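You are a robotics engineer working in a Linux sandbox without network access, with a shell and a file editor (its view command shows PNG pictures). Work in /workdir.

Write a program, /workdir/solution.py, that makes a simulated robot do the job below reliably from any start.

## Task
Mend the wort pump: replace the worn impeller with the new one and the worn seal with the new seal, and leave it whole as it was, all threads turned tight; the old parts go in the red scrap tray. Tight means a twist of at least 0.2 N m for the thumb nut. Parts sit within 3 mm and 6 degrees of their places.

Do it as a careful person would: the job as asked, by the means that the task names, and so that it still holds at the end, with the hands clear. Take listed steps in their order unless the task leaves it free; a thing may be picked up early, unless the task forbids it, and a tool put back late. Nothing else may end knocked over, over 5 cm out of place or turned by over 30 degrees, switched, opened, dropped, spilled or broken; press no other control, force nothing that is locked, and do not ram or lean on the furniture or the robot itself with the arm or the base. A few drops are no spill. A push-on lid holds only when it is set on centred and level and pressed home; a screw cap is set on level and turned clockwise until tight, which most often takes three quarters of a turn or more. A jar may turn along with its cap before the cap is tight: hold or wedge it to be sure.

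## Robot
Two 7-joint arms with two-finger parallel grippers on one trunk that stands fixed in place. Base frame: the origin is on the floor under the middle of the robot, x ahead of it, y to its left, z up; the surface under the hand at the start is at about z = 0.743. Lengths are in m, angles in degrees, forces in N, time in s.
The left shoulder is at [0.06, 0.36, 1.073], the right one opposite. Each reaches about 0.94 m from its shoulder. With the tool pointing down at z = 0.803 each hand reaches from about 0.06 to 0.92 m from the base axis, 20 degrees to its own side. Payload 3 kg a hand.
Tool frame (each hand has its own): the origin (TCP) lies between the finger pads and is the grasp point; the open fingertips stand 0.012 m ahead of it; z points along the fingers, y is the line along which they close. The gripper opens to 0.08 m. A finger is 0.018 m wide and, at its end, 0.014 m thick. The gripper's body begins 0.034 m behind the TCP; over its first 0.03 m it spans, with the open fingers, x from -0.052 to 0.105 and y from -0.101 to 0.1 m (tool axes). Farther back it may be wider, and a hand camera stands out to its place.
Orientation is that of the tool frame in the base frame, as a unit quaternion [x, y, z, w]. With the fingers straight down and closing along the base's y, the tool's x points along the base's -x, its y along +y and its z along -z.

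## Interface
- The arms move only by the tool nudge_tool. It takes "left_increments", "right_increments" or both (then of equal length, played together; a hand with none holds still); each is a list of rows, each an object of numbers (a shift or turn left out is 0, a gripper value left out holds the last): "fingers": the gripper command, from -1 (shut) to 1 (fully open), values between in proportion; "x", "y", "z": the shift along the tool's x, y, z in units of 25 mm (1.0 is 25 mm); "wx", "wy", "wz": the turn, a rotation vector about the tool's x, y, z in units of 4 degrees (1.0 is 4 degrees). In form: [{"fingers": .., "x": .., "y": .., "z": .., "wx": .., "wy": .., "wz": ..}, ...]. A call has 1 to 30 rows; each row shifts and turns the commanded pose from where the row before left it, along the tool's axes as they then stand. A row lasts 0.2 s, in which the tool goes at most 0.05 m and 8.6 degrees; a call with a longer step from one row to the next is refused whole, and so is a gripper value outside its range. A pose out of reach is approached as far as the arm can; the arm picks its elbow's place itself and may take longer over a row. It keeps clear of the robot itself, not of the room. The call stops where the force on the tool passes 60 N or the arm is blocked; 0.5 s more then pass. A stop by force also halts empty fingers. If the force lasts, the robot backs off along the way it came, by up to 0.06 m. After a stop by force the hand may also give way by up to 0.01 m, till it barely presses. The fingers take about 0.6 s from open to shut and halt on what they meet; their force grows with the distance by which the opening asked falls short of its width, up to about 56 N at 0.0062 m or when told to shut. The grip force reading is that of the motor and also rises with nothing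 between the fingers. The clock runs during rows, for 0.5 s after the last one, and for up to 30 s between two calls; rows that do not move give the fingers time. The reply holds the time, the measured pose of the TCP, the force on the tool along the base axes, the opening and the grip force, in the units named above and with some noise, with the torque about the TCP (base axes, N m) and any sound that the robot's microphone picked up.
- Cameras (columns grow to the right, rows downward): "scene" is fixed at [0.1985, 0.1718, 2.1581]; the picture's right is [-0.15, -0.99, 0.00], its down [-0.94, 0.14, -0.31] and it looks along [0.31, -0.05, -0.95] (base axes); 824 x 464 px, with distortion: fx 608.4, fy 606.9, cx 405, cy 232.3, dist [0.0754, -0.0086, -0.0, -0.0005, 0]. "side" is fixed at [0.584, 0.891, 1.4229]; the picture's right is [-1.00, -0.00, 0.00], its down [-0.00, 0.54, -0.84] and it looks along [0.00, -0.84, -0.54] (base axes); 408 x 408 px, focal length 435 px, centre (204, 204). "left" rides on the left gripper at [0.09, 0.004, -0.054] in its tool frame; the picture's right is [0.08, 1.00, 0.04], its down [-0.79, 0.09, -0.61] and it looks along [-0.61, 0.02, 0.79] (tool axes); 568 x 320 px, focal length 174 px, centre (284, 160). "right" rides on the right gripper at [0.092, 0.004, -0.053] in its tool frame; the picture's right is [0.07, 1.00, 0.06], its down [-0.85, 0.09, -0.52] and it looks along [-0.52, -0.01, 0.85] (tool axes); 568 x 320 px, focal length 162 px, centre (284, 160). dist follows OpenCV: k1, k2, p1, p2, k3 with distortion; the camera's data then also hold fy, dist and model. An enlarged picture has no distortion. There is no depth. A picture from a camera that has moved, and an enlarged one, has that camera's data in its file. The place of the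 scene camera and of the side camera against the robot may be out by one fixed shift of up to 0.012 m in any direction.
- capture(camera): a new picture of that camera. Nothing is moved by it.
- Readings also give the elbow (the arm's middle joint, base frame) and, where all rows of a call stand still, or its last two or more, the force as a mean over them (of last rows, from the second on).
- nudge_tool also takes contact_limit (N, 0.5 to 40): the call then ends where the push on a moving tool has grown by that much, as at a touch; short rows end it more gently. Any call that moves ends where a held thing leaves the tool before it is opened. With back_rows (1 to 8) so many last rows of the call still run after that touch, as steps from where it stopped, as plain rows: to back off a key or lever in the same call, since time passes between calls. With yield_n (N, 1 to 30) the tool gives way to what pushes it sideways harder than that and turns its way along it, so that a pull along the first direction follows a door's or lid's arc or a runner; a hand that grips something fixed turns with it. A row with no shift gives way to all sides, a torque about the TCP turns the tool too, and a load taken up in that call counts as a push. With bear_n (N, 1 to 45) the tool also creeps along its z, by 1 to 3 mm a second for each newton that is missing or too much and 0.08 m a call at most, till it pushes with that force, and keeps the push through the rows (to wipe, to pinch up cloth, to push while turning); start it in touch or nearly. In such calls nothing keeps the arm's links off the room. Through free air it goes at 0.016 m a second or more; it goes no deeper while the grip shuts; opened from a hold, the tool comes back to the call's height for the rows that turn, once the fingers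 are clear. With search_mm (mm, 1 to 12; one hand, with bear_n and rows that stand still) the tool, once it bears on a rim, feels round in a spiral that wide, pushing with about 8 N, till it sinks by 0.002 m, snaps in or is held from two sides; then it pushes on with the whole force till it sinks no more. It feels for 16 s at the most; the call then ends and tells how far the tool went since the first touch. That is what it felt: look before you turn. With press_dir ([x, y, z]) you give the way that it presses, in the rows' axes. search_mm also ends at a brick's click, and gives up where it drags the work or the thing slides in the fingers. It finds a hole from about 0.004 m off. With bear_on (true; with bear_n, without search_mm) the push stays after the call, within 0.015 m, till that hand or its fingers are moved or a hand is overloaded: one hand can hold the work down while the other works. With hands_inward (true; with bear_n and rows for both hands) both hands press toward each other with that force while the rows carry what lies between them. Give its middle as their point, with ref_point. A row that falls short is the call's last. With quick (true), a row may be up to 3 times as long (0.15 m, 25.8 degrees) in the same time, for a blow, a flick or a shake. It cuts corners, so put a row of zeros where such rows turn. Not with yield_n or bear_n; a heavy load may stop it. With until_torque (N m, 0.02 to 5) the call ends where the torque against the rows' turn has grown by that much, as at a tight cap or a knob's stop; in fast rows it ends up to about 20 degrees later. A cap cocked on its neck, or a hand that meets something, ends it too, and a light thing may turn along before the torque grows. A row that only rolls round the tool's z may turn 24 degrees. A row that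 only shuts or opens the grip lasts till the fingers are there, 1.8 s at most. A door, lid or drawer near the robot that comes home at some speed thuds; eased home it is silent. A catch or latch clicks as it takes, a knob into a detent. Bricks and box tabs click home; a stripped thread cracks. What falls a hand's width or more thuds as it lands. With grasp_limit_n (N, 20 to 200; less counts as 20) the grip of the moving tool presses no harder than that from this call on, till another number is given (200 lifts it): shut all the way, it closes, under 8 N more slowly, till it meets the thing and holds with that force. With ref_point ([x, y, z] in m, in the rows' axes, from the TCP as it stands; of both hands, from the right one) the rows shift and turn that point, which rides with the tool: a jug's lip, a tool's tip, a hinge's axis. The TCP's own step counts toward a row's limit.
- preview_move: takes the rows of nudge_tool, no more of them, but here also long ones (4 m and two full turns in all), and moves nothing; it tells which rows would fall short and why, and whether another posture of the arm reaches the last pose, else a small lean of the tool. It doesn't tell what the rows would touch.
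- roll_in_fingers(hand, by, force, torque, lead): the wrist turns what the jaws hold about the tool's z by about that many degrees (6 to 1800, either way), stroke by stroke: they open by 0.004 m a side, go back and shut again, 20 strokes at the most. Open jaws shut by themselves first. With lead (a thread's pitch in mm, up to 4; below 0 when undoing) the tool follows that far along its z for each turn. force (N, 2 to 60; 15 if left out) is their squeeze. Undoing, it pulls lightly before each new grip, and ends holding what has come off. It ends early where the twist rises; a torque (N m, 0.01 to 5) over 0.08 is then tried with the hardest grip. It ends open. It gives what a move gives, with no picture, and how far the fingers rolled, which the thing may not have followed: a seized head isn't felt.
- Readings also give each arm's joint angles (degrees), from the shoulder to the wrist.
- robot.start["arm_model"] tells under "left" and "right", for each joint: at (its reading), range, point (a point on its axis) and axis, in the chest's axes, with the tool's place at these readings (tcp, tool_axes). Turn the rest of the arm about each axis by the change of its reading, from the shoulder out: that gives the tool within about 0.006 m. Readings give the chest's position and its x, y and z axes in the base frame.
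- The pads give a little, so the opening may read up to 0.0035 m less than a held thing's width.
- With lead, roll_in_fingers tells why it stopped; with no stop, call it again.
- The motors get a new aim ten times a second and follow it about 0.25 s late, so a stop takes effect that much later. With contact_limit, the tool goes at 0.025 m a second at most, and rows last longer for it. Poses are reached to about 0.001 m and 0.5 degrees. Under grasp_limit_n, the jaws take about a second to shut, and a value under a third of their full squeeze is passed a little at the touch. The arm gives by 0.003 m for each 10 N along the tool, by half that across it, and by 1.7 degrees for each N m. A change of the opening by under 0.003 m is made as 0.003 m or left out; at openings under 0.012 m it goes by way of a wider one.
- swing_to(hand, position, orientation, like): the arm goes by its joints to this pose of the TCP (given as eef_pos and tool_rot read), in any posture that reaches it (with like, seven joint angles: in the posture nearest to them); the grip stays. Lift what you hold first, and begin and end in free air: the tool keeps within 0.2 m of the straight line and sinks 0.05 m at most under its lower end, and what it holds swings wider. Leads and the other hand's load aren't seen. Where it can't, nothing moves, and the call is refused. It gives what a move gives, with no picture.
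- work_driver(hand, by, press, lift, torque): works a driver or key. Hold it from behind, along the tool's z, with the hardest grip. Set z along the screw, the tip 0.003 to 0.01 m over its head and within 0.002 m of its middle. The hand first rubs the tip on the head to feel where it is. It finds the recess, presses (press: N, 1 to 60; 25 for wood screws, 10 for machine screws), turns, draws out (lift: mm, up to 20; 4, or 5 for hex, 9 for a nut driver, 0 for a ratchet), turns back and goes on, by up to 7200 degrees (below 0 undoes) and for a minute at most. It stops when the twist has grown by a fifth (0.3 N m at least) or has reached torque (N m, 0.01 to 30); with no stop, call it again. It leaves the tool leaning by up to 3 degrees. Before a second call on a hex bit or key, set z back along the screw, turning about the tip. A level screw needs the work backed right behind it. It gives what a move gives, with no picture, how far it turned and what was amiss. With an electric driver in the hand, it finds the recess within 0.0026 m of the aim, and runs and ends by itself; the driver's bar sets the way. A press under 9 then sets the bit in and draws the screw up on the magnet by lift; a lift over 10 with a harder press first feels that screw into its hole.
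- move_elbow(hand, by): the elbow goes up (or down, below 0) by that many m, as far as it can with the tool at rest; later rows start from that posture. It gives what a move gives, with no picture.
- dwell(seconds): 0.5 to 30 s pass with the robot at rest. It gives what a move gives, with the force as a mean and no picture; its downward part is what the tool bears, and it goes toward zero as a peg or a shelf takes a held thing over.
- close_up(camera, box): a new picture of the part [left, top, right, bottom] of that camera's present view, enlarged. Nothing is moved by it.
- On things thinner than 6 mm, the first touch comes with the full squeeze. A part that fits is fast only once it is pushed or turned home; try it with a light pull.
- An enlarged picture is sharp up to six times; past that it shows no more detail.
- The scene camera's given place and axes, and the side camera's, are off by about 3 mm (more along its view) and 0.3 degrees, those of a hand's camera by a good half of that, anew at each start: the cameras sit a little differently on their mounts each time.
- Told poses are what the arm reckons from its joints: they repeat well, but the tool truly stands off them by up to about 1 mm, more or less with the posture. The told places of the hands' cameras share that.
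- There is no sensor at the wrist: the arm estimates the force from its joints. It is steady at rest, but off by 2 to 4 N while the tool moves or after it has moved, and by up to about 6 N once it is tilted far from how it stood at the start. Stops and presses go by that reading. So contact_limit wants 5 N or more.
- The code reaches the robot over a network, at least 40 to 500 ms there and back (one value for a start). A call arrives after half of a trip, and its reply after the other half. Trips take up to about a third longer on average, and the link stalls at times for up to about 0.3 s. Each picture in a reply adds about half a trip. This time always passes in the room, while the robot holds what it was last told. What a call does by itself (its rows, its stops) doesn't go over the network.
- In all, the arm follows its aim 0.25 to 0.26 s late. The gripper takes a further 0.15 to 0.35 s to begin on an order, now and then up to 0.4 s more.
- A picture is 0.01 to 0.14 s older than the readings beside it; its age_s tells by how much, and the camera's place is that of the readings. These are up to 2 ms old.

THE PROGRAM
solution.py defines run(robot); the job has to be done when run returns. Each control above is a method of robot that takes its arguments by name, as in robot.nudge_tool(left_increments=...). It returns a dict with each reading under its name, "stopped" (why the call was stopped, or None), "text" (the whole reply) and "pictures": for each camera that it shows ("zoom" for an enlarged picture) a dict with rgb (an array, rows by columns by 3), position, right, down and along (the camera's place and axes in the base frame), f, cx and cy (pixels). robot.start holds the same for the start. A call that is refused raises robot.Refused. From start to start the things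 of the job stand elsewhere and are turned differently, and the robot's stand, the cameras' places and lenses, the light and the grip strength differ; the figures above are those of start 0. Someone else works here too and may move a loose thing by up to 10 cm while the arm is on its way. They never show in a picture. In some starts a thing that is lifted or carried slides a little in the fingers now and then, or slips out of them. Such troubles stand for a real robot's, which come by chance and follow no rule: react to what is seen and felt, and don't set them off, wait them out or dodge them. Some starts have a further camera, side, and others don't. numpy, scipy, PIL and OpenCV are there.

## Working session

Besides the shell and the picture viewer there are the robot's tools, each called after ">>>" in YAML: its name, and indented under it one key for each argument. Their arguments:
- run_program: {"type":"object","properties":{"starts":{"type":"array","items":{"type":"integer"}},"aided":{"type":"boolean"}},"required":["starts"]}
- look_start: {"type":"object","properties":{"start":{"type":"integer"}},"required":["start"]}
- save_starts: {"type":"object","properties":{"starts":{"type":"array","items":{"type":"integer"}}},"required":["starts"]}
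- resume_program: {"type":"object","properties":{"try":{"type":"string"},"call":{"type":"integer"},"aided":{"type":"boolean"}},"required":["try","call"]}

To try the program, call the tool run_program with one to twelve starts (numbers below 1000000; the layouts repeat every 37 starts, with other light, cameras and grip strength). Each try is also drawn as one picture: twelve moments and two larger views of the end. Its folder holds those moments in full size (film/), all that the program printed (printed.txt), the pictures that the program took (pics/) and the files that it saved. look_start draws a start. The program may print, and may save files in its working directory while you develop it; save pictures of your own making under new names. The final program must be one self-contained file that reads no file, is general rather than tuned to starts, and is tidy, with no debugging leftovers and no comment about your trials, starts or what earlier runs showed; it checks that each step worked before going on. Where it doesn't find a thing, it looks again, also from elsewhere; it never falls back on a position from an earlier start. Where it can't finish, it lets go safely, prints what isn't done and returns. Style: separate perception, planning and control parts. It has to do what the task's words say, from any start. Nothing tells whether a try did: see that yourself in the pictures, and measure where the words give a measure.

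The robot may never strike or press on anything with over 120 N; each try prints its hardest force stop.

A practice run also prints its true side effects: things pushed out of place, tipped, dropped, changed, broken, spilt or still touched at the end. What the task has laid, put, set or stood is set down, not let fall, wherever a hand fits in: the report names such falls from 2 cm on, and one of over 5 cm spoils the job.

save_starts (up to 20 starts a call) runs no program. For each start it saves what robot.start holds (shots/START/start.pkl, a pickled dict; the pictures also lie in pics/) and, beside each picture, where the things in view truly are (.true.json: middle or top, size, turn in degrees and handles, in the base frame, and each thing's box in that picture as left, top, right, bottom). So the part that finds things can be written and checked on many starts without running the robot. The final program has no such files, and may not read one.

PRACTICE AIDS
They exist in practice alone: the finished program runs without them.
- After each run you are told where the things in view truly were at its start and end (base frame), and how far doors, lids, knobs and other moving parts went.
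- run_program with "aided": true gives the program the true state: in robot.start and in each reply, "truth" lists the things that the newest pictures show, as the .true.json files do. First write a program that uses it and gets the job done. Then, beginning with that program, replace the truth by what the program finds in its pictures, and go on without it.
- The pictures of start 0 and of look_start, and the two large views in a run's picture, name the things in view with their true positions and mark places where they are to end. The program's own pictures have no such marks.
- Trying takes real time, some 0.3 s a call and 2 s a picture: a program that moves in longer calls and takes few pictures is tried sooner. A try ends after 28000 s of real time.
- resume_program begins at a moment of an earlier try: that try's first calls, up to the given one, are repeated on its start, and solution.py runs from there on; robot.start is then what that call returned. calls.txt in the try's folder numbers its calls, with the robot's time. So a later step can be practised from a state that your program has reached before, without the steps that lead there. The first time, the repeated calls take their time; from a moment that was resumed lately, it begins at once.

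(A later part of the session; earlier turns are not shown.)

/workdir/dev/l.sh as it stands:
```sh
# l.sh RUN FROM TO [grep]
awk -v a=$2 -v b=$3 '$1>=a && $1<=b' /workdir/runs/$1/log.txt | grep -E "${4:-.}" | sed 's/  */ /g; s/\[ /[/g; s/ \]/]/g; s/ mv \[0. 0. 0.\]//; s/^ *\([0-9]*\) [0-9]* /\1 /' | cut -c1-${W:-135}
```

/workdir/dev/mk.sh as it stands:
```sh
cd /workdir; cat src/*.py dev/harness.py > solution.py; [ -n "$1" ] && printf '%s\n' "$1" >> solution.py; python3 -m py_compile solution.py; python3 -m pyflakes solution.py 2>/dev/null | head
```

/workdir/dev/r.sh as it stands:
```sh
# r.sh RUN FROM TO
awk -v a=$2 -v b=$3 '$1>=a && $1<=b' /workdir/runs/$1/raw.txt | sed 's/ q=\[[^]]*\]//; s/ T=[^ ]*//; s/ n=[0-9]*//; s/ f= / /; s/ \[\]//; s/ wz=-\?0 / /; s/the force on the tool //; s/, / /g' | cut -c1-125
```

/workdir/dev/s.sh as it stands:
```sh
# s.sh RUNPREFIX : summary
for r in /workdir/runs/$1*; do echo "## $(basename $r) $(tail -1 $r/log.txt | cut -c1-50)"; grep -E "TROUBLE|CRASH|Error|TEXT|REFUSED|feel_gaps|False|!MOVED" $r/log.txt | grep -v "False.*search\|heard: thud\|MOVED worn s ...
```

```bash
cd /workdir; cat dev/seal.py; python3 dev/seal.py $(cd runs; ls -d 094_* 085_* 082_*) | cut -c1-220
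```

```text
import sys,re
for run in sys.argv[1:]:
    on=False; out=[]
    for l in open(f'/workdir/runs/{run}/log.txt'):
        w=l.split()
        if '=====' in l: on='seal' in l or 'cover on' in l
        if not on or len(w)<3: continue
        if '=====' in l or '--' == w[2]: out.append(f'\n{w[0]} '+' '.join(w[3:])+':')
        elif w[2]=='accept' and 'seal' in l:
            m=re.search(r'\[([^]]*)\] tilt (\S+) ERR \[([^]]*)\]',l); z=float(m[1].split()[2])*1000-float(m[3].split()[2])
            out.append(f"({'' if w[3]=='True' else '?'}{m[2]} z{z%100:.0f})")
        elif w[2] in('lift_seal','centre_seal','right_seal','shove_seal','level_seal'): out.append(w[2][:2].upper())
        elif w[2]=='press_home': out.append('P'+w[3][0]+w[5])
        elif w[2]=='grasp' and 'seal' in l: out.append('G'+w[3][0])
        elif w[2] in('TROUBLE','TEXT'): out.append(f'<{w[0]} {" ".join(w[3:11])}>')
    print('##',run,' '.join(out))
## 082_start62 
261 scrap the worn seal: LI (22/21 z1) GT (0/0 z56)
## 082_start70 
285 scrap the worn seal: LI (19/20 z81) GT (0/0 z39) (0/0 z39) GT (0/0 z43) 
441 fit the new seal: (0/0 z54) GT (8/8 z82) LE (3/3 z84) PF8.4 CE (1/1 z84) PF7.7 CE (0/1 z80) PT0.1 PT-0.0 (2/0 z76) 
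535 put the cover on:
## 082_start74 
287 scrap the worn seal: LI (21/21 z92) GT (0/0 z46) (0/0 z46) GT (0/0 z50) 
374 fit the new seal: (0/0 z61) GT (4/5 z94) PT0.0 PT-0.2 (1/0 z88) 
419 put the cover on:
## 082_start75 
288 scrap the worn seal: LI (21/21 z70) SH (19/20 z70) GT (0/0 z45) 
350 fit the new seal: (0/0 z58) GT (15/15 z72) LE (3/4 z71) PT-0.0 PT-0.0 (1/0 z65) 
409 put the cover on:
## 082_start76 
337 scrap the worn seal: LI (12/13 z72) GT (0/0 z41) (0/0 z41) GT (0/0 z46) 
418 fit the new seal: (0/0 z57) GT (5/5 z74) LE (2/1 z73) PT-0.1 PT-0.2 (1/0 z66) 
478 put the cover on:
## 082_start77 
274 scrap the worn seal: LI (21/22 z79) SH (19/20 z78) GT (0/0 z40) 
374 fit the new seal: (0/0 z52) GT (1/1 z82) PT0.1 PT0.2 (2/0 z73) 
418 put the cover on:
## 082_start78 
348 scrap the worn seal: LI (20/20 z70) GT (0/0 z38) 
508 fit the new seal: (0/0 z49) GT (0/0 z34) (0/0 z34) GT (9/10 z71) LE (2/2 z70) PT0.0 PT0.3 (2/0 z65) 
594 put the cover on:
## 082_start79 
287 scrap the worn seal: LI (19/19 z79) GT (0/0 z46) (0/0 z46) GT (0/0 z50) 
369 fit the new seal: (0/0 z62) GT (1/1 z78) PT-0.3 PT-0.3 (2/0 z74) 
409 put the cover on:
## 082_start80 
295 scrap the worn seal: LI (21/21 z86) GT (0/0 z47) (0/0 z47) GT (0/0 z51) 
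378 fit the new seal: (0/0 z63) GT (16/16 z89) LE (4/4 z89) PT0.4 PF8.2 CE (13/13 z87) LE (2/2 z88) PT0.0 PT0.0 (1/0 z81) 
479 put the cover on:
## 082_start81 
280 scrap the worn seal: LI (8/9 z95) GT (0/0 z53) 
339 fit the new seal: (0/0 z65) GT (5/6 z96) LE (2/2 z94) PT0.1 PT0.1 (2/0 z87) 
397 put the cover on:
## 082_start82 
281 scrap the worn seal: LI (17/18 z70) GT (0/0 z43) 
393 fit the new seal: (0/0 z54) GT (13/13 z74) LE (3/3 z72) PF8.2 CE (1/0 z71) PT-0.2 PT-0.1 (2/0 z65) 
469 put the cover on:
## 082_start83 
238 scrap the worn seal: LI (21/21 z82) SH (19/20 z81) GT (0/0 z46) (0/0 z46) GT (0/0 z50) 
326 fit the new seal: (0/0 z62) GT (13/13 z82) LE (5/5 z83) PT0.0 PT-0.2 (1/0 z76) 
387 put the cover on:
## 085_start62 
265 scrap the worn seal: LI (22/22 z2) GT (0/0 z56) 
348 fit the new seal: (0/0 z69) GT (1/3 z3) PF6.5 CE (0/1 z2) PT0.2 PT0.3 (1/0 z95) 
413 put the cover on:
## 085_start84 
263 scrap the worn seal: LI (21/22 z75) SH (19/20 z74) GT (0/0 z51) 
327 fit the new seal: (0/0 z63) GT (10/9 z76) LE (4/4 z76) PT0.2 PT0.1 (2/0 z70) 
386 put the cover on:
## 085_start85 
291 scrap the worn seal: LI (21/22 z93) SH (19/20 z92) GT (0/0 z55) 
385 fit the new seal: (0/0 z67) GT (4/5 z94) PT0.1 PT0.9 (1/0 z87) 
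431 put the cover on:
## 085_start86 
314 scrap the worn seal: <324 heard: thud> LI (?0/0 z51) <330 the worn seal was not seen on the> (?0/0 z51) (0/0 z51) 
353 scrap the worn seal: (7/0 z51) GT (0/0 z55) 
465 fit the new seal: (0/0 z68) GT (0/0 z51) (0/0 z51) GT (7/7 z82) LE (2/2 z83) PF8.2 CE (0/1 z81) PT0.2 PT0.1 (2/0 z75) 
567 put the cover on: <576 the cover slipped out of the fingers> 
584 put the cover on:
## 085_start87 
284 scrap the worn seal: LI (22/22 z81) GF (22/22 z81) GF (22/22 z81) GT (0/0 z40) 
363 fit the new seal: (0/0 z51) GT (4/4 z83) PT0.0 PT1.2 (1/0 z75) 
408 put the cover on:
## 085_start88 
301 scrap the worn seal: LI (25/21 z85) SH (22/20 z84) GT (0/0 z49) 
397 fit the new seal: (0/0 z60) GT (0/0 z45) (0/0 z45) GT (15/14 z87) LE (2/1 z86) PT-0.1 PT-0.2 (2/0 z80) 
484 put the cover on: <494 heard: thud> <494 the cover slipped out of the fingers> 
503 put the cover on:
## 085_start89 
299 scrap the worn seal: LI (20/20 z84) GT (0/0 z49) (0/0 z49) GT (0/0 z52) 
381 fit the new seal: (0/0 z65) GT (12/13 z86) LE (12/12 z85) LE (3/4 z85) PT-0.1 PT-0.1 (2/0 z79) 
461 put the cover on:
## 085_start90 
288 scrap the worn seal: LI (22/21 z81) SH (19/20 z82) GT (?0/3 z12) (?0/13 z12) <343 heard: thud, thud, thud> (?0/180 z46) (0/180 z46) (0/180 z46) (0/180 z46) GF (0/177 z47) (0/177 z47) (0/177 z47) GT (0/180 z50) 
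429 fit the new seal: (0/0 z63) GT (36/37 z90) GT (34/34 z90) GT (23/24 z91) GT (9/9 z82) LE (1/0 z84) PT-0.0 PT-0.0 (2/0 z76) 
538 put the cover on:
## 085_start91 
374 scrap the worn seal: LI (20/20 z81) GT (0/0 z36) (0/0 z36) GT (0/0 z40) 
454 fit the new seal: (0/0 z54) GT (1/2 z82) PT0.0 PT0.0 (1/0 z76) 
502 put the cover on:
## 085_start92 
287 scrap the worn seal: LI (23/23 z73) SH (19/20 z72) GT (0/0 z48) 
352 fit the new seal: (0/0 z60) GT (2/3 z73) PT-0.1 PT0.1 (1/0 z67) 
399 put the cover on:
## 085_start93 
282 scrap the worn seal: LI (18/19 z82) GT (0/0 z56) 
358 fit the new seal: (0/0 z69) GT (1/1 z85) PT-0.1 PT0.1 (2/0 z77) 
398 put the cover on:
## 085_start94 
269 scrap the worn seal: LI (10/10 z74) LI (23/23 z74) SH (19/20 z73) GT (0/0 z42) (0/0 z42) GT (0/0 z46) 
373 fit the new seal: (0/0 z58) GT <383 heard: thud> <383 the new seal slipped out of the fingers> (0/0 z42) 
391 fit the new seal: (0/0 z42) GT (9/9 z76) LE (12/13 z74) LE (1/1 z75) PT0.2 PT-0.1 (1/0 z68) 
466 put the cover on:
## 094_start100 
312 scrap the worn seal: LI (18/18 z76) GT (0/0 z36) (7/0 z36) GT (0/0 z40) 
395 fit the new seal: (0/0 z51) GT (8/7 z76) LE (5/6 z76) PT-0.1 PT0.1 (2/0 z69) 
454 put the cover on:
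## 094_start101 
319 scrap the worn seal: LI (21/21 z81) SH (19/20 z81) GT (0/0 z39) (0/0 z39) GT (0/0 z43) 
562 fit the new seal: (0/0 z57) GT <572 heard: thud> <572 the new seal slipped out of the fingers> (0/180 z39) 
580 fit the new seal: (0/180 z39) GT (3/177 z82) PT-0.2 PT-0.0 (2/180 z76) 
621 put the cover on:
## 094_start102 
251 scrap the worn seal: LI (22/22 z87) GT (0/0 z52) 
310 fit the new seal: (0/0 z65) GT (7/7 z87) LE (2/2 z86) PT-0.1 PT-0.2 (1/0 z79) 
368 put the cover on:
## 094_start103 
316 scrap the worn seal: LI (21/21 z66) SH (19/20 z66) GT (0/0 z37) 
380 fit the new seal: (0/0 z49) GT (8/7 z68) LE (2/3 z69) PT-0.0 PT0.2 (2/0 z61) 
439 put the cover on:
## 094_start104 
## 094_start105 
279 scrap the worn seal: LI (21/21 z73) SH (19/20 z72) GT (0/0 z37) 
365 fit the new seal: (0/0 z49) GT (13/13 z76) LE (2/3 z74) PT-0.2 PT-0.0 (1/0 z68) 
423 put the cover on:
## 094_start106 
299 scrap the worn seal: LI (19/20 z88) GT (0/0 z48) 
365 fit the new seal: (0/0 z61) GT (15/13 z89) LE (3/4 z89) PT0.2 PT-0.2 (2/0 z82) 
424 put the cover on:
## 094_start108 
## 094_start95 
293 scrap the worn seal: LI (21/21 z68) SH (19/20 z67) GT (0/0 z37) (0/0 z37) GT (0/0 z41) 
400 fit the new seal: (0/0 z53) GT (5/5 z68) PT-0.2 PT0.1 (1/0 z62) 
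444 put the cover on:
## 094_start96 
274 scrap the worn seal: LI (22/22 z71) SH (19/20 z70) GT (0/0 z44) 
525 fit the new seal: (0/0 z56) GT (8/8 z71) LE (12/11 z71) LE (4/3 z72) PT0.0 PT-0.1 (1/0 z65) 
599 put the cover on:
## 094_start97 
269 scrap the worn seal: LI (21/22 z80) SH (19/20 z80) GT (0/0 z52) (0/0 z52) GT (0/0 z56) 
370 fit the new seal: (0/0 z67) GT (16/16 z82) LE (11/12 z80) LE (8/9 z80) LE (7/7 z82) LE (13/13 z81) LE (16/15 z81) LE (7/6 z82) LE (2/2 z81) PT-0.1 PT0.1 (1/0 z75) 
536 put the cover on:
## 094_start98 
364 scrap the worn seal: LI (21/21 z81) SH (19/20 z80) GT (0/0 z52) (0/0 z52) GT (0/0 z56) 
456 fit the new seal: (0/0 z69) GT (8/6 z83) LE (1/2 z84) PT-0.0 PT-0.1 (1/0 z76) 
517 put the cover on:
```

```bash
cd /workdir; sh dev/r.sh 094_start97 391 436 | cut -c1-120
```

```text
391 l dz=20.2 wz=-115 f=0.626 p=[0.721 0.0593 0.9301] F=[0.0 0.7 -0.8] w=0.0649 
392 l dz=40.1 [7] p=[0.7208 0.0593 0.8893] F=[-0.3 0.7 0.1] w=0.0649 
393 l dz=0.0 f=0.276 [20] p=[0.7208 0.0593 0.8892] F=[-0.4 0.6 0.3] w=0.0541 
394 l dz=-9.6 p=[0.7206 0.0592 0.8994] F=[0.1 0.3 -1.4] w=0.0537 
395 l dz=0.0 p=[0.7226 0.0569 0.8993] F=[-1.5 3.3 0.2] w=0.0537 
396 l dz=10.5 p=[0.7229 0.056 0.893] F=[-2.7 2.8 6.6] w=0.0537 
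397 l dz=-2.0 p=[0.7224 0.0564 0.893] F=[1.8 -1.0 2.8] w=0.0537 
398 l dz=3.0 p=[0.7223 0.0565 0.8916] F=[2.7 -0.9 3.3] w=0.0537 
399 l dz=-4.2 p=[0.7214 0.0578 0.892] F=[0.3 0.2 -0.3] w=0.0537 
400 l dz=0.0 f=0.576 [200] p=[0.7213 0.0579 0.8921] F=[0.3 0.2 -0.6] w=0.0626 
401 l dz=-60.0 p=[0.7213 0.0582 0.9523] F=[0.4 -0.2 -1.0] w=0.0626 
402 l dz=2.1 f=1.0 p=[0.7206 0.0596 0.9505] F=[0.8 0.0 -0.4] w=0.0796 
404 l dz=0.1 wz=90 f=1.0 p=[0.72 0.0589 0.9501] F=[-0.1 0.5 -1.1] w=0.0796 
406 l dz=0.1 wz=-180 f=1.0 p=[0.7203 0.0592 0.9497] F=[-0.3 0.8 -0.9] w=0.0796 
408 l dz=20.3 wz=195 f=0.626 p=[0.72 0.0592 0.9302] F=[-0.3 0.5 -0.9] w=0.0646 
409 l dz=40.1 [7] p=[0.7206 0.0589 0.8902] F=[0.0 2.1 -0.9] w=0.0646 
410 l dz=0.0 f=0.276 [20] p=[0.7205 0.0596 0.8901] F=[-0.5 1.5 -1.1] w=0.0541 
411 l dz=-9.9 p=[0.7199 0.0592 0.8959] F=[-2.2 -0.5 -10.5] w=0.0541 
412 l dz=0.0 p=[0.7202 0.0591 0.8962] F=[-11.9 -1.2 -8.8] w=0.0541 
413 l dz=8.2 p=[0.7211 0.0591 0.895] F=[-12.0 1.2 1.5] w=0.0541 
414 l dz=-2.0 p=[0.7211 0.0592 0.8949] F=[-5.2 -0.3 -3.0] w=0.0541 
415 l dz=3.0 p=[0.7213 0.06 0.8912] F=[-0.7 1.2 -0.8] w=0.0541 
416 l dz=-1.1 p=[0.7213 0.0599 0.8924] F=[-0.2 1.1 -1.5] w=0.0541 
417 l dz=0.0 f=0.576 [200] p=[0.7213 0.06 0.8924] F=[0.1 1.0 -1.4] w=0.0632 
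418 l dz=-60.0 p=[0.7222 0.0601 0.9519] F=[0.3 0.0 -1.5] w=0.0632 
419 l dz=1.7 f=1.0 p=[0.7205 0.0589 0.9503] F=[0.4 0.2 -1.7] w=0.0799 
421 l dz=0.1 wz=-90 f=1.0 p=[0.7208 0.0593 0.9505] F=[0.4 -0.6 -0.1] w=0.0799 
423 l dz=0.1 wz=-90 f=1.0 p=[0.7204 0.0588 0.9505] F=[-0.3 1.1 -1.7] w=0.0799 
425 l dz=20.4 wz=169 f=0.626 p=[0.7202 0.0591 0.9305] F=[-0.6 1.1 -1.6] w=0.0649 
426 l dz=40.1 [7] p=[0.7206 0.0592 0.8899] F=[0.5 0.8 -1.7] w=0.0649 
427 l dz=0.0 f=0.276 [20] p=[0.7199 0.0592 0.8905] F=[-0.2 0.7 -1.5] w=0.0537 
428 l dz=-8.5 p=[0.7194 0.0588 0.8953] F=[-2.7 -0.2 -7.5] w=0.0537 
429 l dz=0.0 p=[0.7196 0.0587 0.8956] F=[-10.6 -2.9 -6.4] w=0.0537 
430 l dz=6.9 p=[0.7206 0.0593 0.894] F=[-11.9 0.7 3.1] w=0.0537 
431 l dz=-2.0 p=[0.7205 0.0593 0.894] F=[-8.1 1.1 -1.2] w=0.0537 
432 l dz=3.0 p=[0.721 0.0598 0.8922] F=[-5.2 0.4 2.3] w=0.0537 
433 l dz=-2.3 p=[0.721 0.0598 0.8922] F=[-4.0 0.0 -1.4] w=0.0537 
434 l dz=0.0 f=0.576 [200] p=[0.722 0.0598 0.8933] F=[-0.8 0.4 -0.3] w=0.0626 
435 l dz=-60.0 p=[0.7224 0.0604 0.9528] F=[-0.5 0.8 -1.2] w=0.0626 
436 l dz=2.7 f=1.0 p=[0.721 0.0583 0.9507] F=[0.6 0.4 -0.5] w=0.0796 
```

```bash
cd /workdir; sh dev/mk.sh; python3 dev/unused.py; python3 -m py_compile solution.py && tail -3 solution.py; df -h . | tail -1
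```

```text
unused local map_table seen
unused local map_table seen
2266 lines; longest 137 over 130: 8 over 120: 63
    out = [(t, wrap_step(t, f), *a) for t, f, *a in _steps(self)]; titles = [s[0] for s in out]
    return out[titles.index(RESUME[2]) if RESUME else 0:titles.index(UNTIL) + 1 if UNTIL else None]
Repair.steps = steps
/dev/vda        252G  9.2G   72G  12% /
```

>>> run_program:
  starts: [107,108,109,110,111,112,113,114,115,116,117,118]
  aided: true

```text
start 107: the program ran to its end; ended at 1677 s after 1150 calls; force stops 2, the hardest at 60 N; side effects: none; picture: runs/096_start107/film.png
truly, at the start (base frame, m): new impeller middle [0.589, 0.115, 0.758], turned -103.0 degrees; new seal middle [0.617, 0.283, 0.754], turned -157.0 degrees; pump cover middle [0.692, 0.076, 0.912], turned -78.0 degrees; thumb nut middle [0.742, 0.069, 0.908], turned -78.0 degrees; thumb nut middle [0.68, 0.133, 0.909], turned -166.0 degrees; thumb nut middle [0.648, 0.05, 0.909], turned -74.0 degrees; scrap tray top [0.712, -0.213, 0.741], turned -29.0 degrees; seal rest middle [0.619, 0.285, 0.744], turned -60.0 degrees; red scrap tray middle [0.712, -0.213, 0.752], turned -29.0 degrees
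truly, at the end (base frame, m): new impeller middle [0.589, 0.115, 0.758], turned -103.0 degrees; new seal middle [0.617, 0.283, 0.754], turned -157.0 degrees; pump cover middle [0.427, 0.178, 0.77], turned -78.0 degrees; thumb nut middle [0.591, -0.085, 0.757], turned 14.0 degrees; thumb nut middle [0.5, 0.035, 0.757], turned 88.0 degrees; thumb nut middle [0.485, -0.071, 0.757], turned 91.0 degrees; worn impeller middle [0.71, -0.189, 0.761], turned -46.0 degrees; worn seal middle [0.439, -0.177, 0.739], turned -106.0 degrees; scrap tray top [0.712, -0.213, 0.741], turned -29.0 degrees
Setback: the worn impeller slipped out of the fingers.
Setback: the worn seal did not get into the tray.
Setback: the worn seal slipped out of the fingers.
Setback: the worn seal did not get into the tray.
Setback: the worn seal did not get into the tray.
Setback: the worn seal did not get into the tray.
Not done: scrap the worn seal, fit the new impeller, fit the new seal, see that the impeller is still home, put the cover on, put nut 1 on, put nut 2 on, put nut 3 on, tighten the nuts, draw the hands back.

start 108: the program ran to its end; ended at 1517 s after 796 calls; force stops 0; side effects: none; picture: runs/096_start108/film.png
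truly, at the start (base frame, m): new impeller middle [0.811, 0.353, 0.767], turned -27.0 degrees; new seal middle [0.666, 0.497, 0.764], turned -161.0 degrees; pump cover middle [0.709, 0.255, 0.913], turned -76.0 degrees; thumb nut middle [0.757, 0.25, 0.909], turned 99.0 degrees; thumb nut middle [0.696, 0.308, 0.908], turned -76.0 degrees; thumb nut middle [0.669, 0.229, 0.909], turned 20.0 degrees; worn impeller middle [0.708, 0.26, 0.877], turned -76.0 degrees; scrap tray top [0.747, -0.138, 0.75], turned -37.0 degrees; red scrap tray middle [0.747, -0.138, 0.761], turned -37.0 degrees
truly, at the end (base frame, m): new impeller middle [0.708, 0.26, 0.877], turned 99.0 degrees; new seal middle [0.708, 0.26, 0.878], turned 178.0 degrees; pump cover middle [0.709, 0.254, 0.913], turned -76.0 degrees; thumb nut middle [0.757, 0.25, 0.908], turned -92.0 degrees; thumb nut middle [0.696, 0.308, 0.908], turned 84.0 degrees; thumb nut middle [0.669, 0.229, 0.908], turned -85.0 degrees; worn impeller middle [0.777, -0.102, 0.771], turned -77.0 degrees; worn seal middle [0.722, -0.177, 0.752], turned -147.0 degrees; scrap tray top [0.747, -0.138, 0.75], turned -37.0 degrees
The pump is mended.

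start 109: the program ran to its end; ended at 1540 s after 856 calls; force stops 0; side effects: none; picture: runs/096_start109/film.png
truly, at the start (base frame, m): new impeller middle [0.639, 0.376, 0.755], turned -79.0 degrees; new seal middle [0.616, 0.493, 0.752], turned -143.0 degrees; pump cover middle [0.693, 0.252, 0.916], turned -77.0 degrees; thumb nut middle [0.745, 0.246, 0.913], turned -111.0 degrees; thumb nut middle [0.68, 0.311, 0.911], turned -77.0 degrees; thumb nut middle [0.648, 0.224, 0.911], turned 78.0 degrees; worn impeller middle [0.692, 0.258, 0.876], turned -77.0 degrees; scrap tray top [0.73, -0.018, 0.736], turned -76.0 degrees
truly, at the end (base frame, m): new impeller middle [0.692, 0.258, 0.877], turned -134.0 degrees; new seal middle [0.692, 0.258, 0.877], turned -163.0 degrees; pump cover middle [0.693, 0.252, 0.916], turned -77.0 degrees; thumb nut middle [0.745, 0.246, 0.911], turned 116.0 degrees; thumb nut middle [0.68, 0.311, 0.911], turned -86.0 degrees; thumb nut middle [0.648, 0.224, 0.911], turned 138.0 degrees; worn impeller middle [0.766, 0.0, 0.759], turned -92.0 degrees; worn seal middle [0.685, -0.03, 0.739], turned -93.0 degrees; scrap tray top [0.73, -0.018, 0.736], turned -76.0 degrees
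The pump is mended.

start 110: the program ran to its end; ended at 1516 s after 857 calls; force stops 0; side effects: none; picture: runs/096_start110/film.png
truly, at the start (base frame, m): new impeller middle [0.577, 0.106, 0.761], turned -85.0 degrees; new seal middle [0.832, 0.177, 0.759], turned -22.0 degrees; pump cover middle [0.691, 0.013, 0.908], turned -100.0 degrees; thumb nut middle [0.733, -0.01, 0.904], turned -100.0 degrees; thumb nut middle [0.7, 0.068, 0.905], turned 25.0 degrees; thumb nut middle [0.643, 0.006, 0.904], turned -100.0 degrees; scrap tray top [0.559, -0.249, 0.744], turned -114.0 degrees; red scrap tray middle [0.559, -0.249, 0.754], turned -114.0 degrees
truly, at the end (base frame, m): new impeller middle [0.692, 0.019, 0.873], turned -102.0 degrees; new seal middle [0.692, 0.019, 0.873], turned 3.0 degrees; pump cover middle [0.69, 0.014, 0.908], turned -100.0 degrees; thumb nut middle [0.733, -0.01, 0.904], turned -158.0 degrees; thumb nut middle [0.7, 0.068, 0.904], turned 99.0 degrees; thumb nut middle [0.643, 0.006, 0.904], turned -148.0 degrees; worn impeller middle [0.515, -0.229, 0.765], turned -110.0 degrees; worn seal middle [0.6, -0.259, 0.746], turned -125.0 degrees; scrap tray top [0.559, -0.249, 0.744], turned -114.0 degrees
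Setback: the nut 1 slipped out of the fingers.
The pump is mended.

start 111: the program ran to its end; ended at 1446 s after 847 calls; force stops 0; side effects: none; picture: runs/096_start111/film.png
truly, at the start (base frame, m): new impeller middle [0.571, 0.304, 0.766], turned 157.0 degrees; new seal middle [0.792, 0.355, 0.761], turned -165.0 degrees; pump cover middle [0.68, 0.163, 0.924], turned -89.0 degrees; thumb nut middle [0.729, 0.147, 0.92], turned 138.0 degrees; thumb nut middle [0.679, 0.223, 0.92], turned -109.0 degrees; thumb nut middle [0.632, 0.145, 0.92], turned 109.0 degrees; worn impeller middle [0.68, 0.169, 0.885], turned -89.0 degrees; scrap tray top [0.69, -0.105, 0.748], turned -106.0 degrees
truly, at the end (base frame, m): new impeller middle [0.68, 0.169, 0.886], turned 149.0 degrees; new seal middle [0.68, 0.169, 0.887], turned 180.0 degrees; pump cover middle [0.679, 0.163, 0.924], turned -89.0 degrees; thumb nut middle [0.729, 0.147, 0.919], turned 169.0 degrees; thumb nut middle [0.679, 0.223, 0.919], turned -79.0 degrees; thumb nut middle [0.632, 0.145, 0.919], turned 127.0 degrees; worn impeller middle [0.654, -0.093, 0.77], turned -87.0 degrees; worn seal middle [0.734, -0.114, 0.75], turned -78.0 degrees; scrap tray top [0.69, -0.105, 0.748], turned -106.0 degrees
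The pump is mended.

start 112: the program ran to its end; ended at 1538 s after 898 calls; force stops 1, the hardest at 60 N; side effects: none; picture: runs/096_start112/film.png
truly, at the start (base frame, m): new impeller middle [0.561, 0.274, 0.758], turned -103.0 degrees; new seal middle [0.65, 0.441, 0.758], turned 137.0 degrees; pump cover middle [0.638, 0.159, 0.898], turned -92.0 degrees; thumb nut middle [0.681, 0.143, 0.894], turned -92.0 degrees; thumb nut middle [0.64, 0.212, 0.894], turned -92.0 degrees; thumb nut middle [0.594, 0.146, 0.894], turned -92.0 degrees; worn seal middle [0.638, 0.164, 0.865], turned -92.0 degrees; scrap tray top [0.618, -0.066, 0.742], turned -91.0 degrees; red scrap tray middle [0.618, -0.066, 0.754], turned -91.0 degrees; seal rest middle [0.649, 0.444, 0.747], turned -133.0 degrees; leaflet middle [0.898, 0.101, 0.875], turned -84.0 degrees
truly, at the end (base frame, m): new impeller middle [0.638, 0.164, 0.864], turned -96.0 degrees; new seal middle [0.638, 0.164, 0.865], turned 132.0 degrees; pump cover middle [0.638, 0.159, 0.898], turned -92.0 degrees; thumb nut middle [0.681, 0.143, 0.894], turned -118.0 degrees; thumb nut middle [0.64, 0.212, 0.894], turned -118.0 degrees; thumb nut middle [0.594, 0.146, 0.894], turned -125.0 degrees; worn impeller middle [0.663, -0.065, 0.762], turned -92.0 degrees; worn seal middle [0.572, -0.066, 0.745], turned -123.0 degrees; scrap tray top [0.618, -0.066, 0.742], turned -91.0 degrees
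Setback: the nut 2 slipped out of the fingers.
The pump is mended.

start 113: the program ran to its end; ended at 1971 s after 1008 calls; force stops 0; side effects: none; picture: runs/096_start113/film.png
truly, at the start (base frame, m): new impeller middle [0.587, 0.449, 0.759], turned -157.0 degrees; new seal middle [0.721, 0.415, 0.757], turned -4.0 degrees; pump cover middle [0.674, 0.24, 0.899], turned -84.0 degrees; thumb nut middle [0.718, 0.23, 0.895], turned -84.0 degrees; thumb nut middle [0.668, 0.293, 0.895], turned -84.0 degrees; thumb nut middle [0.632, 0.221, 0.895], turned -84.0 degrees; scrap tray top [0.787, -0.171, 0.743], turned -66.0 degrees
truly, at the end (base frame, m): new impeller middle [0.673, 0.246, 0.865], turned -160.0 degrees; new seal middle [0.673, 0.246, 0.866], turned 33.0 degrees; pump cover middle [0.673, 0.241, 0.899], turned -84.0 degrees; thumb nut middle [0.718, 0.23, 0.895], turned 103.0 degrees; thumb nut middle [0.668, 0.293, 0.895], turned 55.0 degrees; thumb nut middle [0.632, 0.221, 0.895], turned 112.0 degrees; worn impeller middle [0.824, -0.155, 0.763], turned -166.0 degrees; worn seal middle [0.754, -0.195, 0.746], turned 63.0 degrees; scrap tray top [0.787, -0.171, 0.743], turned -66.0 degrees
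Setback: the worn impeller did not get into the tray.
Setback: the new impeller sits badly in the hand.
Setback: the nut 1 slipped out of the fingers.
Setback: the nut 3 slipped out of the fingers.
The pump is mended.

start 114: the program ran to its end; ended at 1457 s after 813 calls; force stops 0; side effects: none; picture: runs/096_start114/film.png
truly, at the start (base frame, m): new impeller middle [0.599, 0.396, 0.756], turned 146.0 degrees; new seal middle [0.712, 0.476, 0.752], turned -1.0 degrees; pump cover middle [0.619, 0.257, 0.91], turned -87.0 degrees; thumb nut middle [0.668, 0.244, 0.905], turned -87.0 degrees; thumb nut middle [0.616, 0.316, 0.905], turned -87.0 degrees; thumb nut middle [0.573, 0.238, 0.906], turned -106.0 degrees; scrap tray top [0.665, -0.026, 0.738], turned -98.0 degrees
truly, at the end (base frame, m): new impeller middle [0.619, 0.263, 0.872], turned 160.0 degrees; new seal middle [0.619, 0.263, 0.873], turned -19.0 degrees; pump cover middle [0.619, 0.257, 0.91], turned -87.0 degrees; thumb nut middle [0.668, 0.244, 0.905], turned -75.0 degrees; thumb nut middle [0.616, 0.316, 0.905], turned -82.0 degrees; thumb nut middle [0.573, 0.238, 0.905], turned 33.0 degrees; worn impeller middle [0.623, -0.02, 0.76], turned -100.0 degrees; worn seal middle [0.709, -0.043, 0.74], turned 54.0 degrees; scrap tray top [0.665, -0.026, 0.738], turned -98.0 degrees
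The pump is mended.

start 115: the program ran to its end; ended at 1782 s after 960 calls; force stops 0; side effects: none; picture: runs/096_start115/film.png
truly, at the start (base frame, m): new impeller middle [0.696, 0.104, 0.753], turned -17.0 degrees; new seal middle [0.833, 0.164, 0.749], turned 18.0 degrees; pump cover middle [0.767, -0.008, 0.9], turned -100.0 degrees; thumb nut middle [0.809, -0.031, 0.896], turned -100.0 degrees; thumb nut middle [0.777, 0.047, 0.895], turned -100.0 degrees; thumb nut middle [0.72, -0.016, 0.896], turned -100.0 degrees; worn seal middle [0.768, -0.003, 0.865], turned -100.0 degrees; scrap tray top [0.638, -0.239, 0.736], turned -108.0 degrees
truly, at the end (base frame, m): new impeller middle [0.768, -0.003, 0.864], turned 129.0 degrees; new seal middle [0.768, -0.003, 0.865], turned 4.0 degrees; pump cover middle [0.767, -0.009, 0.9], turned -100.0 degrees; thumb nut middle [0.809, -0.031, 0.896], turned -82.0 degrees; thumb nut middle [0.777, 0.047, 0.896], turned 114.0 degrees; thumb nut middle [0.72, -0.016, 0.896], turned 103.0 degrees; worn impeller middle [0.597, -0.224, 0.757], turned -40.0 degrees; worn seal middle [0.681, -0.253, 0.738], turned -118.0 degrees; scrap tray top [0.638, -0.239, 0.736], turned -108.0 degrees
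The pump is mended.

start 116: the program ran to its end; ended at 1449 s after 776 calls; force stops 0; side effects: none; picture: runs/096_start116/film.png
truly, at the start (base frame, m): new impeller middle [0.617, 0.228, 0.764], turned -118.0 degrees; new seal middle [0.778, 0.385, 0.762], turned 174.0 degrees; pump cover middle [0.738, 0.169, 0.908], turned -81.0 degrees; thumb nut middle [0.785, 0.161, 0.904], turned -81.0 degrees; thumb nut middle [0.729, 0.223, 0.904], turned -81.0 degrees; thumb nut middle [0.697, 0.147, 0.905], turned 171.0 degrees; scrap tray top [0.738, -0.207, 0.747], turned -70.0 degrees; red scrap tray middle [0.738, -0.207, 0.759], turned -70.0 degrees
truly, at the end (base frame, m): new impeller middle [0.737, 0.175, 0.873], turned -143.0 degrees; new seal middle [0.737, 0.175, 0.874], turned 120.0 degrees; pump cover middle [0.738, 0.168, 0.908], turned -81.0 degrees; thumb nut middle [0.785, 0.161, 0.904], turned -66.0 degrees; thumb nut middle [0.729, 0.223, 0.904], turned -59.0 degrees; thumb nut middle [0.697, 0.147, 0.904], turned 44.0 degrees; worn impeller middle [0.781, -0.189, 0.768], turned -95.0 degrees; worn seal middle [0.69, -0.213, 0.75], turned -120.0 degrees; scrap tray top [0.738, -0.207, 0.747], turned -70.0 degrees
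Setback: the worn seal slipped out of the fingers.
The pump is mended.

start 117: the program ran to its end; ended at 1779 s after 876 calls; force stops 0; side effects: none; picture: runs/096_start117/film.png
truly, at the start (base frame, m): new impeller middle [0.558, 0.401, 0.766], turned 172.0 degrees; new seal middle [0.776, 0.47, 0.763], turned 144.0 degrees; pump cover middle [0.692, 0.23, 0.917], turned -84.0 degrees; thumb nut middle [0.74, 0.219, 0.912], turned -84.0 degrees; thumb nut middle [0.687, 0.287, 0.914], turned -33.0 degrees; thumb nut middle [0.647, 0.21, 0.912], turned 120.0 degrees; worn impeller middle [0.692, 0.236, 0.88], turned -84.0 degrees; scrap tray top [0.723, -0.129, 0.748], turned -98.0 degrees
truly, at the end (base frame, m): new impeller middle [0.692, 0.236, 0.88], turned 151.0 degrees; new seal middle [0.692, 0.235, 0.881], turned 121.0 degrees; pump cover middle [0.692, 0.229, 0.917], turned -84.0 degrees; thumb nut middle [0.74, 0.219, 0.912], turned 50.0 degrees; thumb nut middle [0.687, 0.287, 0.912], turned -146.0 degrees; thumb nut middle [0.647, 0.21, 0.912], turned -99.0 degrees; worn impeller middle [0.682, -0.123, 0.77], turned -99.0 degrees; worn seal middle [0.774, -0.127, 0.751], turned -33.0 degrees; scrap tray top [0.723, -0.129, 0.748], turned -98.0 degrees
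The pump is mended.

start 118: the program ran to its end; ended at 1657 s after 913 calls; force stops 0; side effects: none; picture: runs/096_start118/film.png
truly, at the start (base frame, m): new impeller middle [0.692, 0.468, 0.769], turned -141.0 degrees; new seal middle [0.807, 0.518, 0.765], turned -174.0 degrees; pump cover middle [0.672, 0.318, 0.924], turned -75.0 degrees; thumb nut middle [0.723, 0.314, 0.92], turned -75.0 degrees; thumb nut middle [0.657, 0.375, 0.921], turned 12.0 degrees; thumb nut middle [0.63, 0.29, 0.92], turned -75.0 degrees; scrap tray top [0.661, 0.004, 0.75], turned -27.0 degrees
truly, at the end (base frame, m): new impeller middle [0.67, 0.324, 0.887], turned -71.0 degrees; new seal middle [0.671, 0.324, 0.887], turned 172.0 degrees; pump cover middle [0.672, 0.317, 0.924], turned -75.0 degrees; thumb nut middle [0.723, 0.314, 0.92], turned -68.0 degrees; thumb nut middle [0.657, 0.375, 0.92], turned -70.0 degrees; thumb nut middle [0.63, 0.29, 0.92], turned 32.0 degrees; worn impeller middle [0.682, 0.043, 0.773], turned -134.0 degrees; worn seal middle [0.653, -0.036, 0.753], turned -35.0 degrees; scrap tray top [0.661, 0.004, 0.75], turned -27.0 degrees
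Setback: the nut 1 slipped out of the fingers.
Setback: the nut 3 slipped out of the fingers.
Setback: something is in the way of the cover.
Setback: the nut 2 slipped out of the fingers.
The pump is mended.
```

```bash
cd /workdir; N=9 sh dev/s.sh 096 | grep -v feel_gaps | cut -c1-130; W=120 sh dev/l.sh 096_start107 250 480 "grasp|check|TROUB|TEXT|====" | head -30;  W=120 sh dev/l.sh 096_start113 230 600 "grasp|check|TROUB|TEXT|====" | head -30; ls runs/096_start107/state* runs/096_start113/state* | xargs -n1 basename | tr '\n' ' '
```

```text
## 096_start107 1144 1669 TROUBLE the worn seal did not get into t
280 !MOVED worn impeller [0.546 -0.024 0.833] -> [0.634 -0.112 0.758] -78.0 -44.0 78
280 TROUBLE the worn impeller slipped out of the fingers
486 TROUBLE the worn seal did not get into the tray
594 grasp False r y60 l0 w20.1 worn seal [0.648 -0.07 0.743] tilt 0/0 ERR [-0.9 -0.4 3.8] 
620 TEXT stopped in row 2 (right hand): the force on the tool passed its limit at 60 N (the readings are from 
620 TROUBLE the worn seal slipped out of the fingers
698 TEXT stopped in row 1 (right hand): the force on the tool passed its limit at 60 N (the readings are from 
700 grasp False r y45 l0 w20.1 worn seal [0.499 -0.313 0.743] tilt 0/0 ERR [-0. -1.1 3.8] 
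708 grasp False r y75 l0 w20.1 worn seal [0.499 -0.312 0.743] tilt 0/0 ERR [0.1 -0.4 3.8] 
## 096_start108  793 1512 ===== draw the hands back
435 !MOVED pump cover [0.4546 0.2611 0.778] -> [0.4286 0.2841 0.778] -77.0 -77.0 0
436 !MOVED pump cover [0.4286 0.2841 0.778] -> [0.4116 0.2981 0.778] -77.0 -77.0 0
436 accept False cover [0.454 0.26 0.778] tilt 0/0 ERR [42.5 -38. 0.2] dy 0.9 confirm 0.00
## 096_start109  853 1535 ===== draw the hands back
## 096_start110  854 1511 ===== draw the hands back
456 !MOVED thumb nut [0.59 0.215 0.76] -> [0.592 0.033 0.769] -55.0 -59.0 37
456 TROUBLE the nut 1 slipped out of the fingers
457 !MOVED thumb nut [0.592 0.033 0.769] -> [0.592 0.033 0.751] -59.0 -44.0 77
## 096_start111  844 1440 ===== draw the hands back
## 096_start112  895 1532 ===== draw the hands back
324 TEXT stopped in row 1 (left hand): the force on the tool passed its limit at 60 N (the readings are from a
485 !MOVED thumb nut [0.47 0.081 0.757] -> [0.454 0.122 0.754] 13.0 19.0 71
486 !MOVED thumb nut [0.454 0.122 0.754] -> [0.418 0.202 0.749] 19.0 24.0 77
489 grasp False l y-75 l0 w42.1 nut 2 [0.469 0.08 0.758] tilt 0/77 ERR [51.4 -121.7 8.6] 
491 accept False nut 2 [0.469 0.08 0.758] tilt 0/77 ERR [51.4 -121.7 8.6] confirm 0.00
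506 !MOVED thumb nut [0.439 0.305 0.757] -> [0.405 0.235 0.749] 29.0 20.0 79
506 TROUBLE the nut 2 slipped out of the fingers
## 096_start113 1005 1965 ===== draw the hands back
323 check_tray False r y48 l8 w41.3 worn impeller [0.824 -0.154 0.822] tilt 1/1 ERR [0.6 1. 0.5] dy -15.1 
325 check_tray False r y78 l8 w41.0 worn impeller [0.826 -0.153 0.821] tilt 0/0 ERR [0.3 0.2 -0.8] dy -15.3 
327 check_tray False r y48 l8 w41.0 worn impeller [0.823 -0.154 0.822] tilt 0/0 ERR [0.3 -0.1 0.2] dy -14.8 
329 check_tray False r y78 l8 w41.0 worn impeller [0.823 -0.154 0.823] tilt 0/0 ERR [0.3 -0. -0.5] dy -15.6 
331 check_tray False r y48 l8 w41.3 worn impeller [0.824 -0.154 0.822] tilt 0/0 ERR [0.5 0.7 0.4] dy -15.0 
333 check_tray False r y78 l8 w41.3 worn impeller [0.823 -0.154 0.823] tilt 0/0 ERR [0.3 0.7 0.7] dy -15.2 
335 check_tray False r y48 l8 w41.3 worn impeller [0.824 -0.155 0.822] tilt 0/0 ERR [0.7 0.3 0.4] dy -15.0 
337 check_tray False r y78 l8 w41.3 worn impeller [0.823 -0.154 0.823] tilt 0/0 ERR [0.4 0.6 -0.3] dy -15.4 
339 check_tray False r y48 l8 w41.3 worn impeller [0.823 -0.155 0.822] tilt 0/0 ERR [0.3 -0.9 -0.1] dy -15.3 
## 096_start114  810 1450 ===== draw the hands back
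## 096_start115  957 1776 ===== draw the hands back
492 !MOVED pump cover [0.605 -0.4448 0.764] -> [0.633 -0.4268 0.764] -99.0 -99.0 0
493 !MOVED pump cover [0.633 -0.4268 0.764] -> [0.6579 -0.4108 0.764] -99.0 -98.0 0
493 accept False cover [0.605 -0.445 0.765] tilt 0/0 ERR [-52.5 -34.6 1.4] dy -0.4 confirm 0.00
## 096_start116  773 1444 ===== draw the hands back
320 TROUBLE the worn seal slipped out of the fingers
## 096_start117  873 1773 ===== draw the hands back
## 096_start118  910 1651 ===== draw the hands back
88 !MOVED thumb nut [0.63 0.29 0.92] -> [0.494 0.341 0.777] -75.0 114.0 113
88 TROUBLE the nut 1 slipped out of the fingers
89 !MOVED thumb nut [0.494 0.341 0.777] -> [0.507 0.359 0.759] 114.0 166.0 77
226 !MOVED thumb nut [0.63 0.29 0.939] -> [0.631 0.299 0.926] 45.0 40.0 28
226 TROUBLE the nut 3 slipped out of the fingers
237 accept False nut 3 [0.63 0.29 0.927] tilt 0/28 ERR [-0.8 -9.4 0.5] look_on_pump 0.00
253 grasp False l y-75 l0 w42.0 cover [0.671 0.323 0.925] tilt 0/0 ERR [0.8 -0.7 0.6] dy -0.1 
260 !MOVED thumb nut [0.507 0.359 0.759] -> [0.566 0.504 0.759] 166.0 41.0 77
265 TROUBLE something is in the way of the cover
255 grasp True l y-85 l0 w45.5 worn impeller [0.69 0.082 0.874] tilt 0/0 ERR [-0.1 0.6 -0.9] dy 0.4 
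278 grasp True r y90 l0 w44.9 worn impeller [0.546 -0.023 0.758] tilt 0/0 ERR [0.3 2.2 0.3] dy -5.1 
280 TROUBLE the worn impeller slipped out of the fingers
288 ===== scrap the worn impeller
296 grasp True r y147 l0 w45.5 worn impeller [0.633 -0.113 0.757] tilt 77/83 ERR [-0.8 1.4 -1.1] dy -13.3 
299 check_tray True r y147 l-0 w45.5 worn impeller [0.713 -0.188 0.821] tilt 77/84 ERR [-0.4 0.4 -1.] dy -15.5 
308 ===== scrap the worn seal
327 grasp True l y-36 l0 w4.3 worn seal [0.694 0.078 0.886] tilt 20/20 ERR [-0.8 4.4 2.4] 
348 grasp True r y75 l0 w4.3 worn seal [0.557 -0.027 0.74] tilt 1/0 ERR [0. 1.4 1.] 
364 grasp True r y60 l0 w4.3 worn seal [0.529 -0.187 0.739] tilt 2/0 ERR [0. 1.7 0.2] 
380 grasp True r y75 l0 w4.3 worn seal [0.5 -0.189 0.74] tilt 1/0 ERR [-0.3 1.3 1.1] 
396 grasp True r y45 l0 w4.3 worn seal [0.589 -0.384 0.74] tilt 1/0 ERR [0.9 1.1 0.7] 
412 grasp True r y60 l0 w4.3 worn seal [0.469 -0.19 0.74] tilt 1/0 ERR [0.1 1.1 1.1] 
428 grasp True r y60 l0 w4.3 worn seal [0.499 -0.221 0.74] tilt 1/0 ERR [0.2 1.4 1.] 
444 grasp True r y45 l0 w4.3 worn seal [0.605 -0.415 0.74] tilt 1/0 ERR [0.7 1.3 0.7] 
460 grasp True r y60 l0 w4.3 worn seal [0.47 -0.219 0.74] tilt 1/0 ERR [0.5 1.6 0.8] 
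476 grasp True r y45 l0 w4.3 worn seal [0.574 -0.415 0.74] tilt 1/0 ERR [0.9 0.7 0.9] 
269 ===== take the cover off
277 grasp True l y-84 l0 w21.3 cover [0.673 0.246 0.899] tilt 0/0 ERR [-0.3 -0.5 0.4] dy -0.3 
288 ===== scrap the worn impeller
297 grasp True l y-47 l0 w41.0 worn impeller [0.673 0.246 0.865] tilt 0/0 ERR [-0.2 -0. -0.2] dy -16.1 
320 grasp True r y93 l8 w41.6 worn impeller [0.441 0.14 0.759] tilt 0/0 ERR [0.1 0.4 0.] dy -10.0 
323 check_tray False r y48 l8 w41.3 worn impeller [0.824 -0.154 0.822] tilt 1/1 ERR [0.6 1. 0.5] dy -15.1 
325 check_tray False r y78 l8 w41.0 worn impeller [0.826 -0.153 0.821] tilt 0/0 ERR [0.3 0.2 -0.8] dy -15.3 
327 check_tray False r y48 l8 w41.0 worn impeller [0.823 -0.154 0.822] tilt 0/0 ERR [0.3 -0.1 0.2] dy -14.8 
329 check_tray False r y78 l8 w41.0 worn impeller [0.823 -0.154 0.823] tilt 0/0 ERR [0.3 -0. -0.5] dy -15.6 
331 check_tray False r y48 l8 w41.3 worn impeller [0.824 -0.154 0.822] tilt 0/0 ERR [0.5 0.7 0.4] dy -15.0 
333 check_tray False r y78 l8 w41.3 worn impeller [0.823 -0.154 0.823] tilt 0/0 ERR [0.3 0.7 0.7] dy -15.2 
335 check_tray False r y48 l8 w41.3 worn impeller [0.824 -0.155 0.822] tilt 0/0 ERR [0.7 0.3 0.4] dy -15.0 
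337 check_tray False r y78 l8 w41.3 worn impeller [0.823 -0.154 0.823] tilt 0/0 ERR [0.4 0.6 -0.3] dy -15.4 
339 check_tray False r y48 l8 w41.3 worn impeller [0.823 -0.155 0.822] tilt 0/0 ERR [0.3 -0.9 -0.1] dy -15.3 
339 TROUBLE the worn impeller did not get into the tray
351 ===== scrap the worn impeller
358 grasp True r y103 l8 w40.5 worn impeller [0.44 0.139 0.759] tilt 0/0 ERR [0.6 0.2 0.] dy -9.6 
361 check_tray False r y88 l8 w40.5 worn impeller [0.823 -0.144 0.823] tilt 0/0 ERR [0.1 0.5 1.5] dy -8.5 
363 check_tray True r y58 l8 w40.5 worn impeller [0.824 -0.155 0.823] tilt 0/0 ERR [1.1 0.2 2.1] dy -8.7 
372 ===== scrap the worn seal
402 grasp True l y-45 l0 w4.6 worn seal [0.673 0.229 0.871] tilt 17/17 ERR [0.2 0.1 -0.6] 
435 TEXT heard: thud
460 grasp True l y-30 l0 w4.3 worn seal [0.44 0.444 0.741] tilt 0/180 ERR [0.4 -0.2 -0.4] 
480 grasp True r y105 l0 w4.3 worn seal [0.423 0.141 0.742] tilt 1/180 ERR [-0.3 -0.1 0.6] 
483 check_tray True r y-15 l0 w4.3 worn seal [0.754 -0.195 0.805] tilt 1/180 ERR [0.3 0.2 -0.5] 
491 ===== fit the new impeller
501 grasp True l y-44 l0 w41.0 new impeller [0.586 0.45 0.759] tilt 0/0 ERR [-0.3 0.6 0.] dy -0.1 
501 TROUBLE the new impeller sits badly in the hand
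511 ===== fit the new impeller
517 grasp True l y-44 l0 w41.0 new impeller [0.56 0.455 0.759] tilt 0/0 ERR [-0.4 0.6 0.] dy 0.0 
state_0.pkl state_163.pkl state_227.pkl state_246.pkl state_288.pkl state_308.pkl state_36.pkl state_489.pkl state_628.pkl state_813.pkl state_92.pkl state_976.pkl state_0.pkl state_1005.pkl state_127.pkl state_198.pkl state_269.pkl state_288.pkl state_351.pkl state_372.pkl state_491.pkl state_511.pkl state_535.pkl state_57.pkl state_575.pkl state_581.pkl state_607.pkl state_624.pkl state_675.pkl state_727.pkl state_746.pkl state_831.pkl 
```

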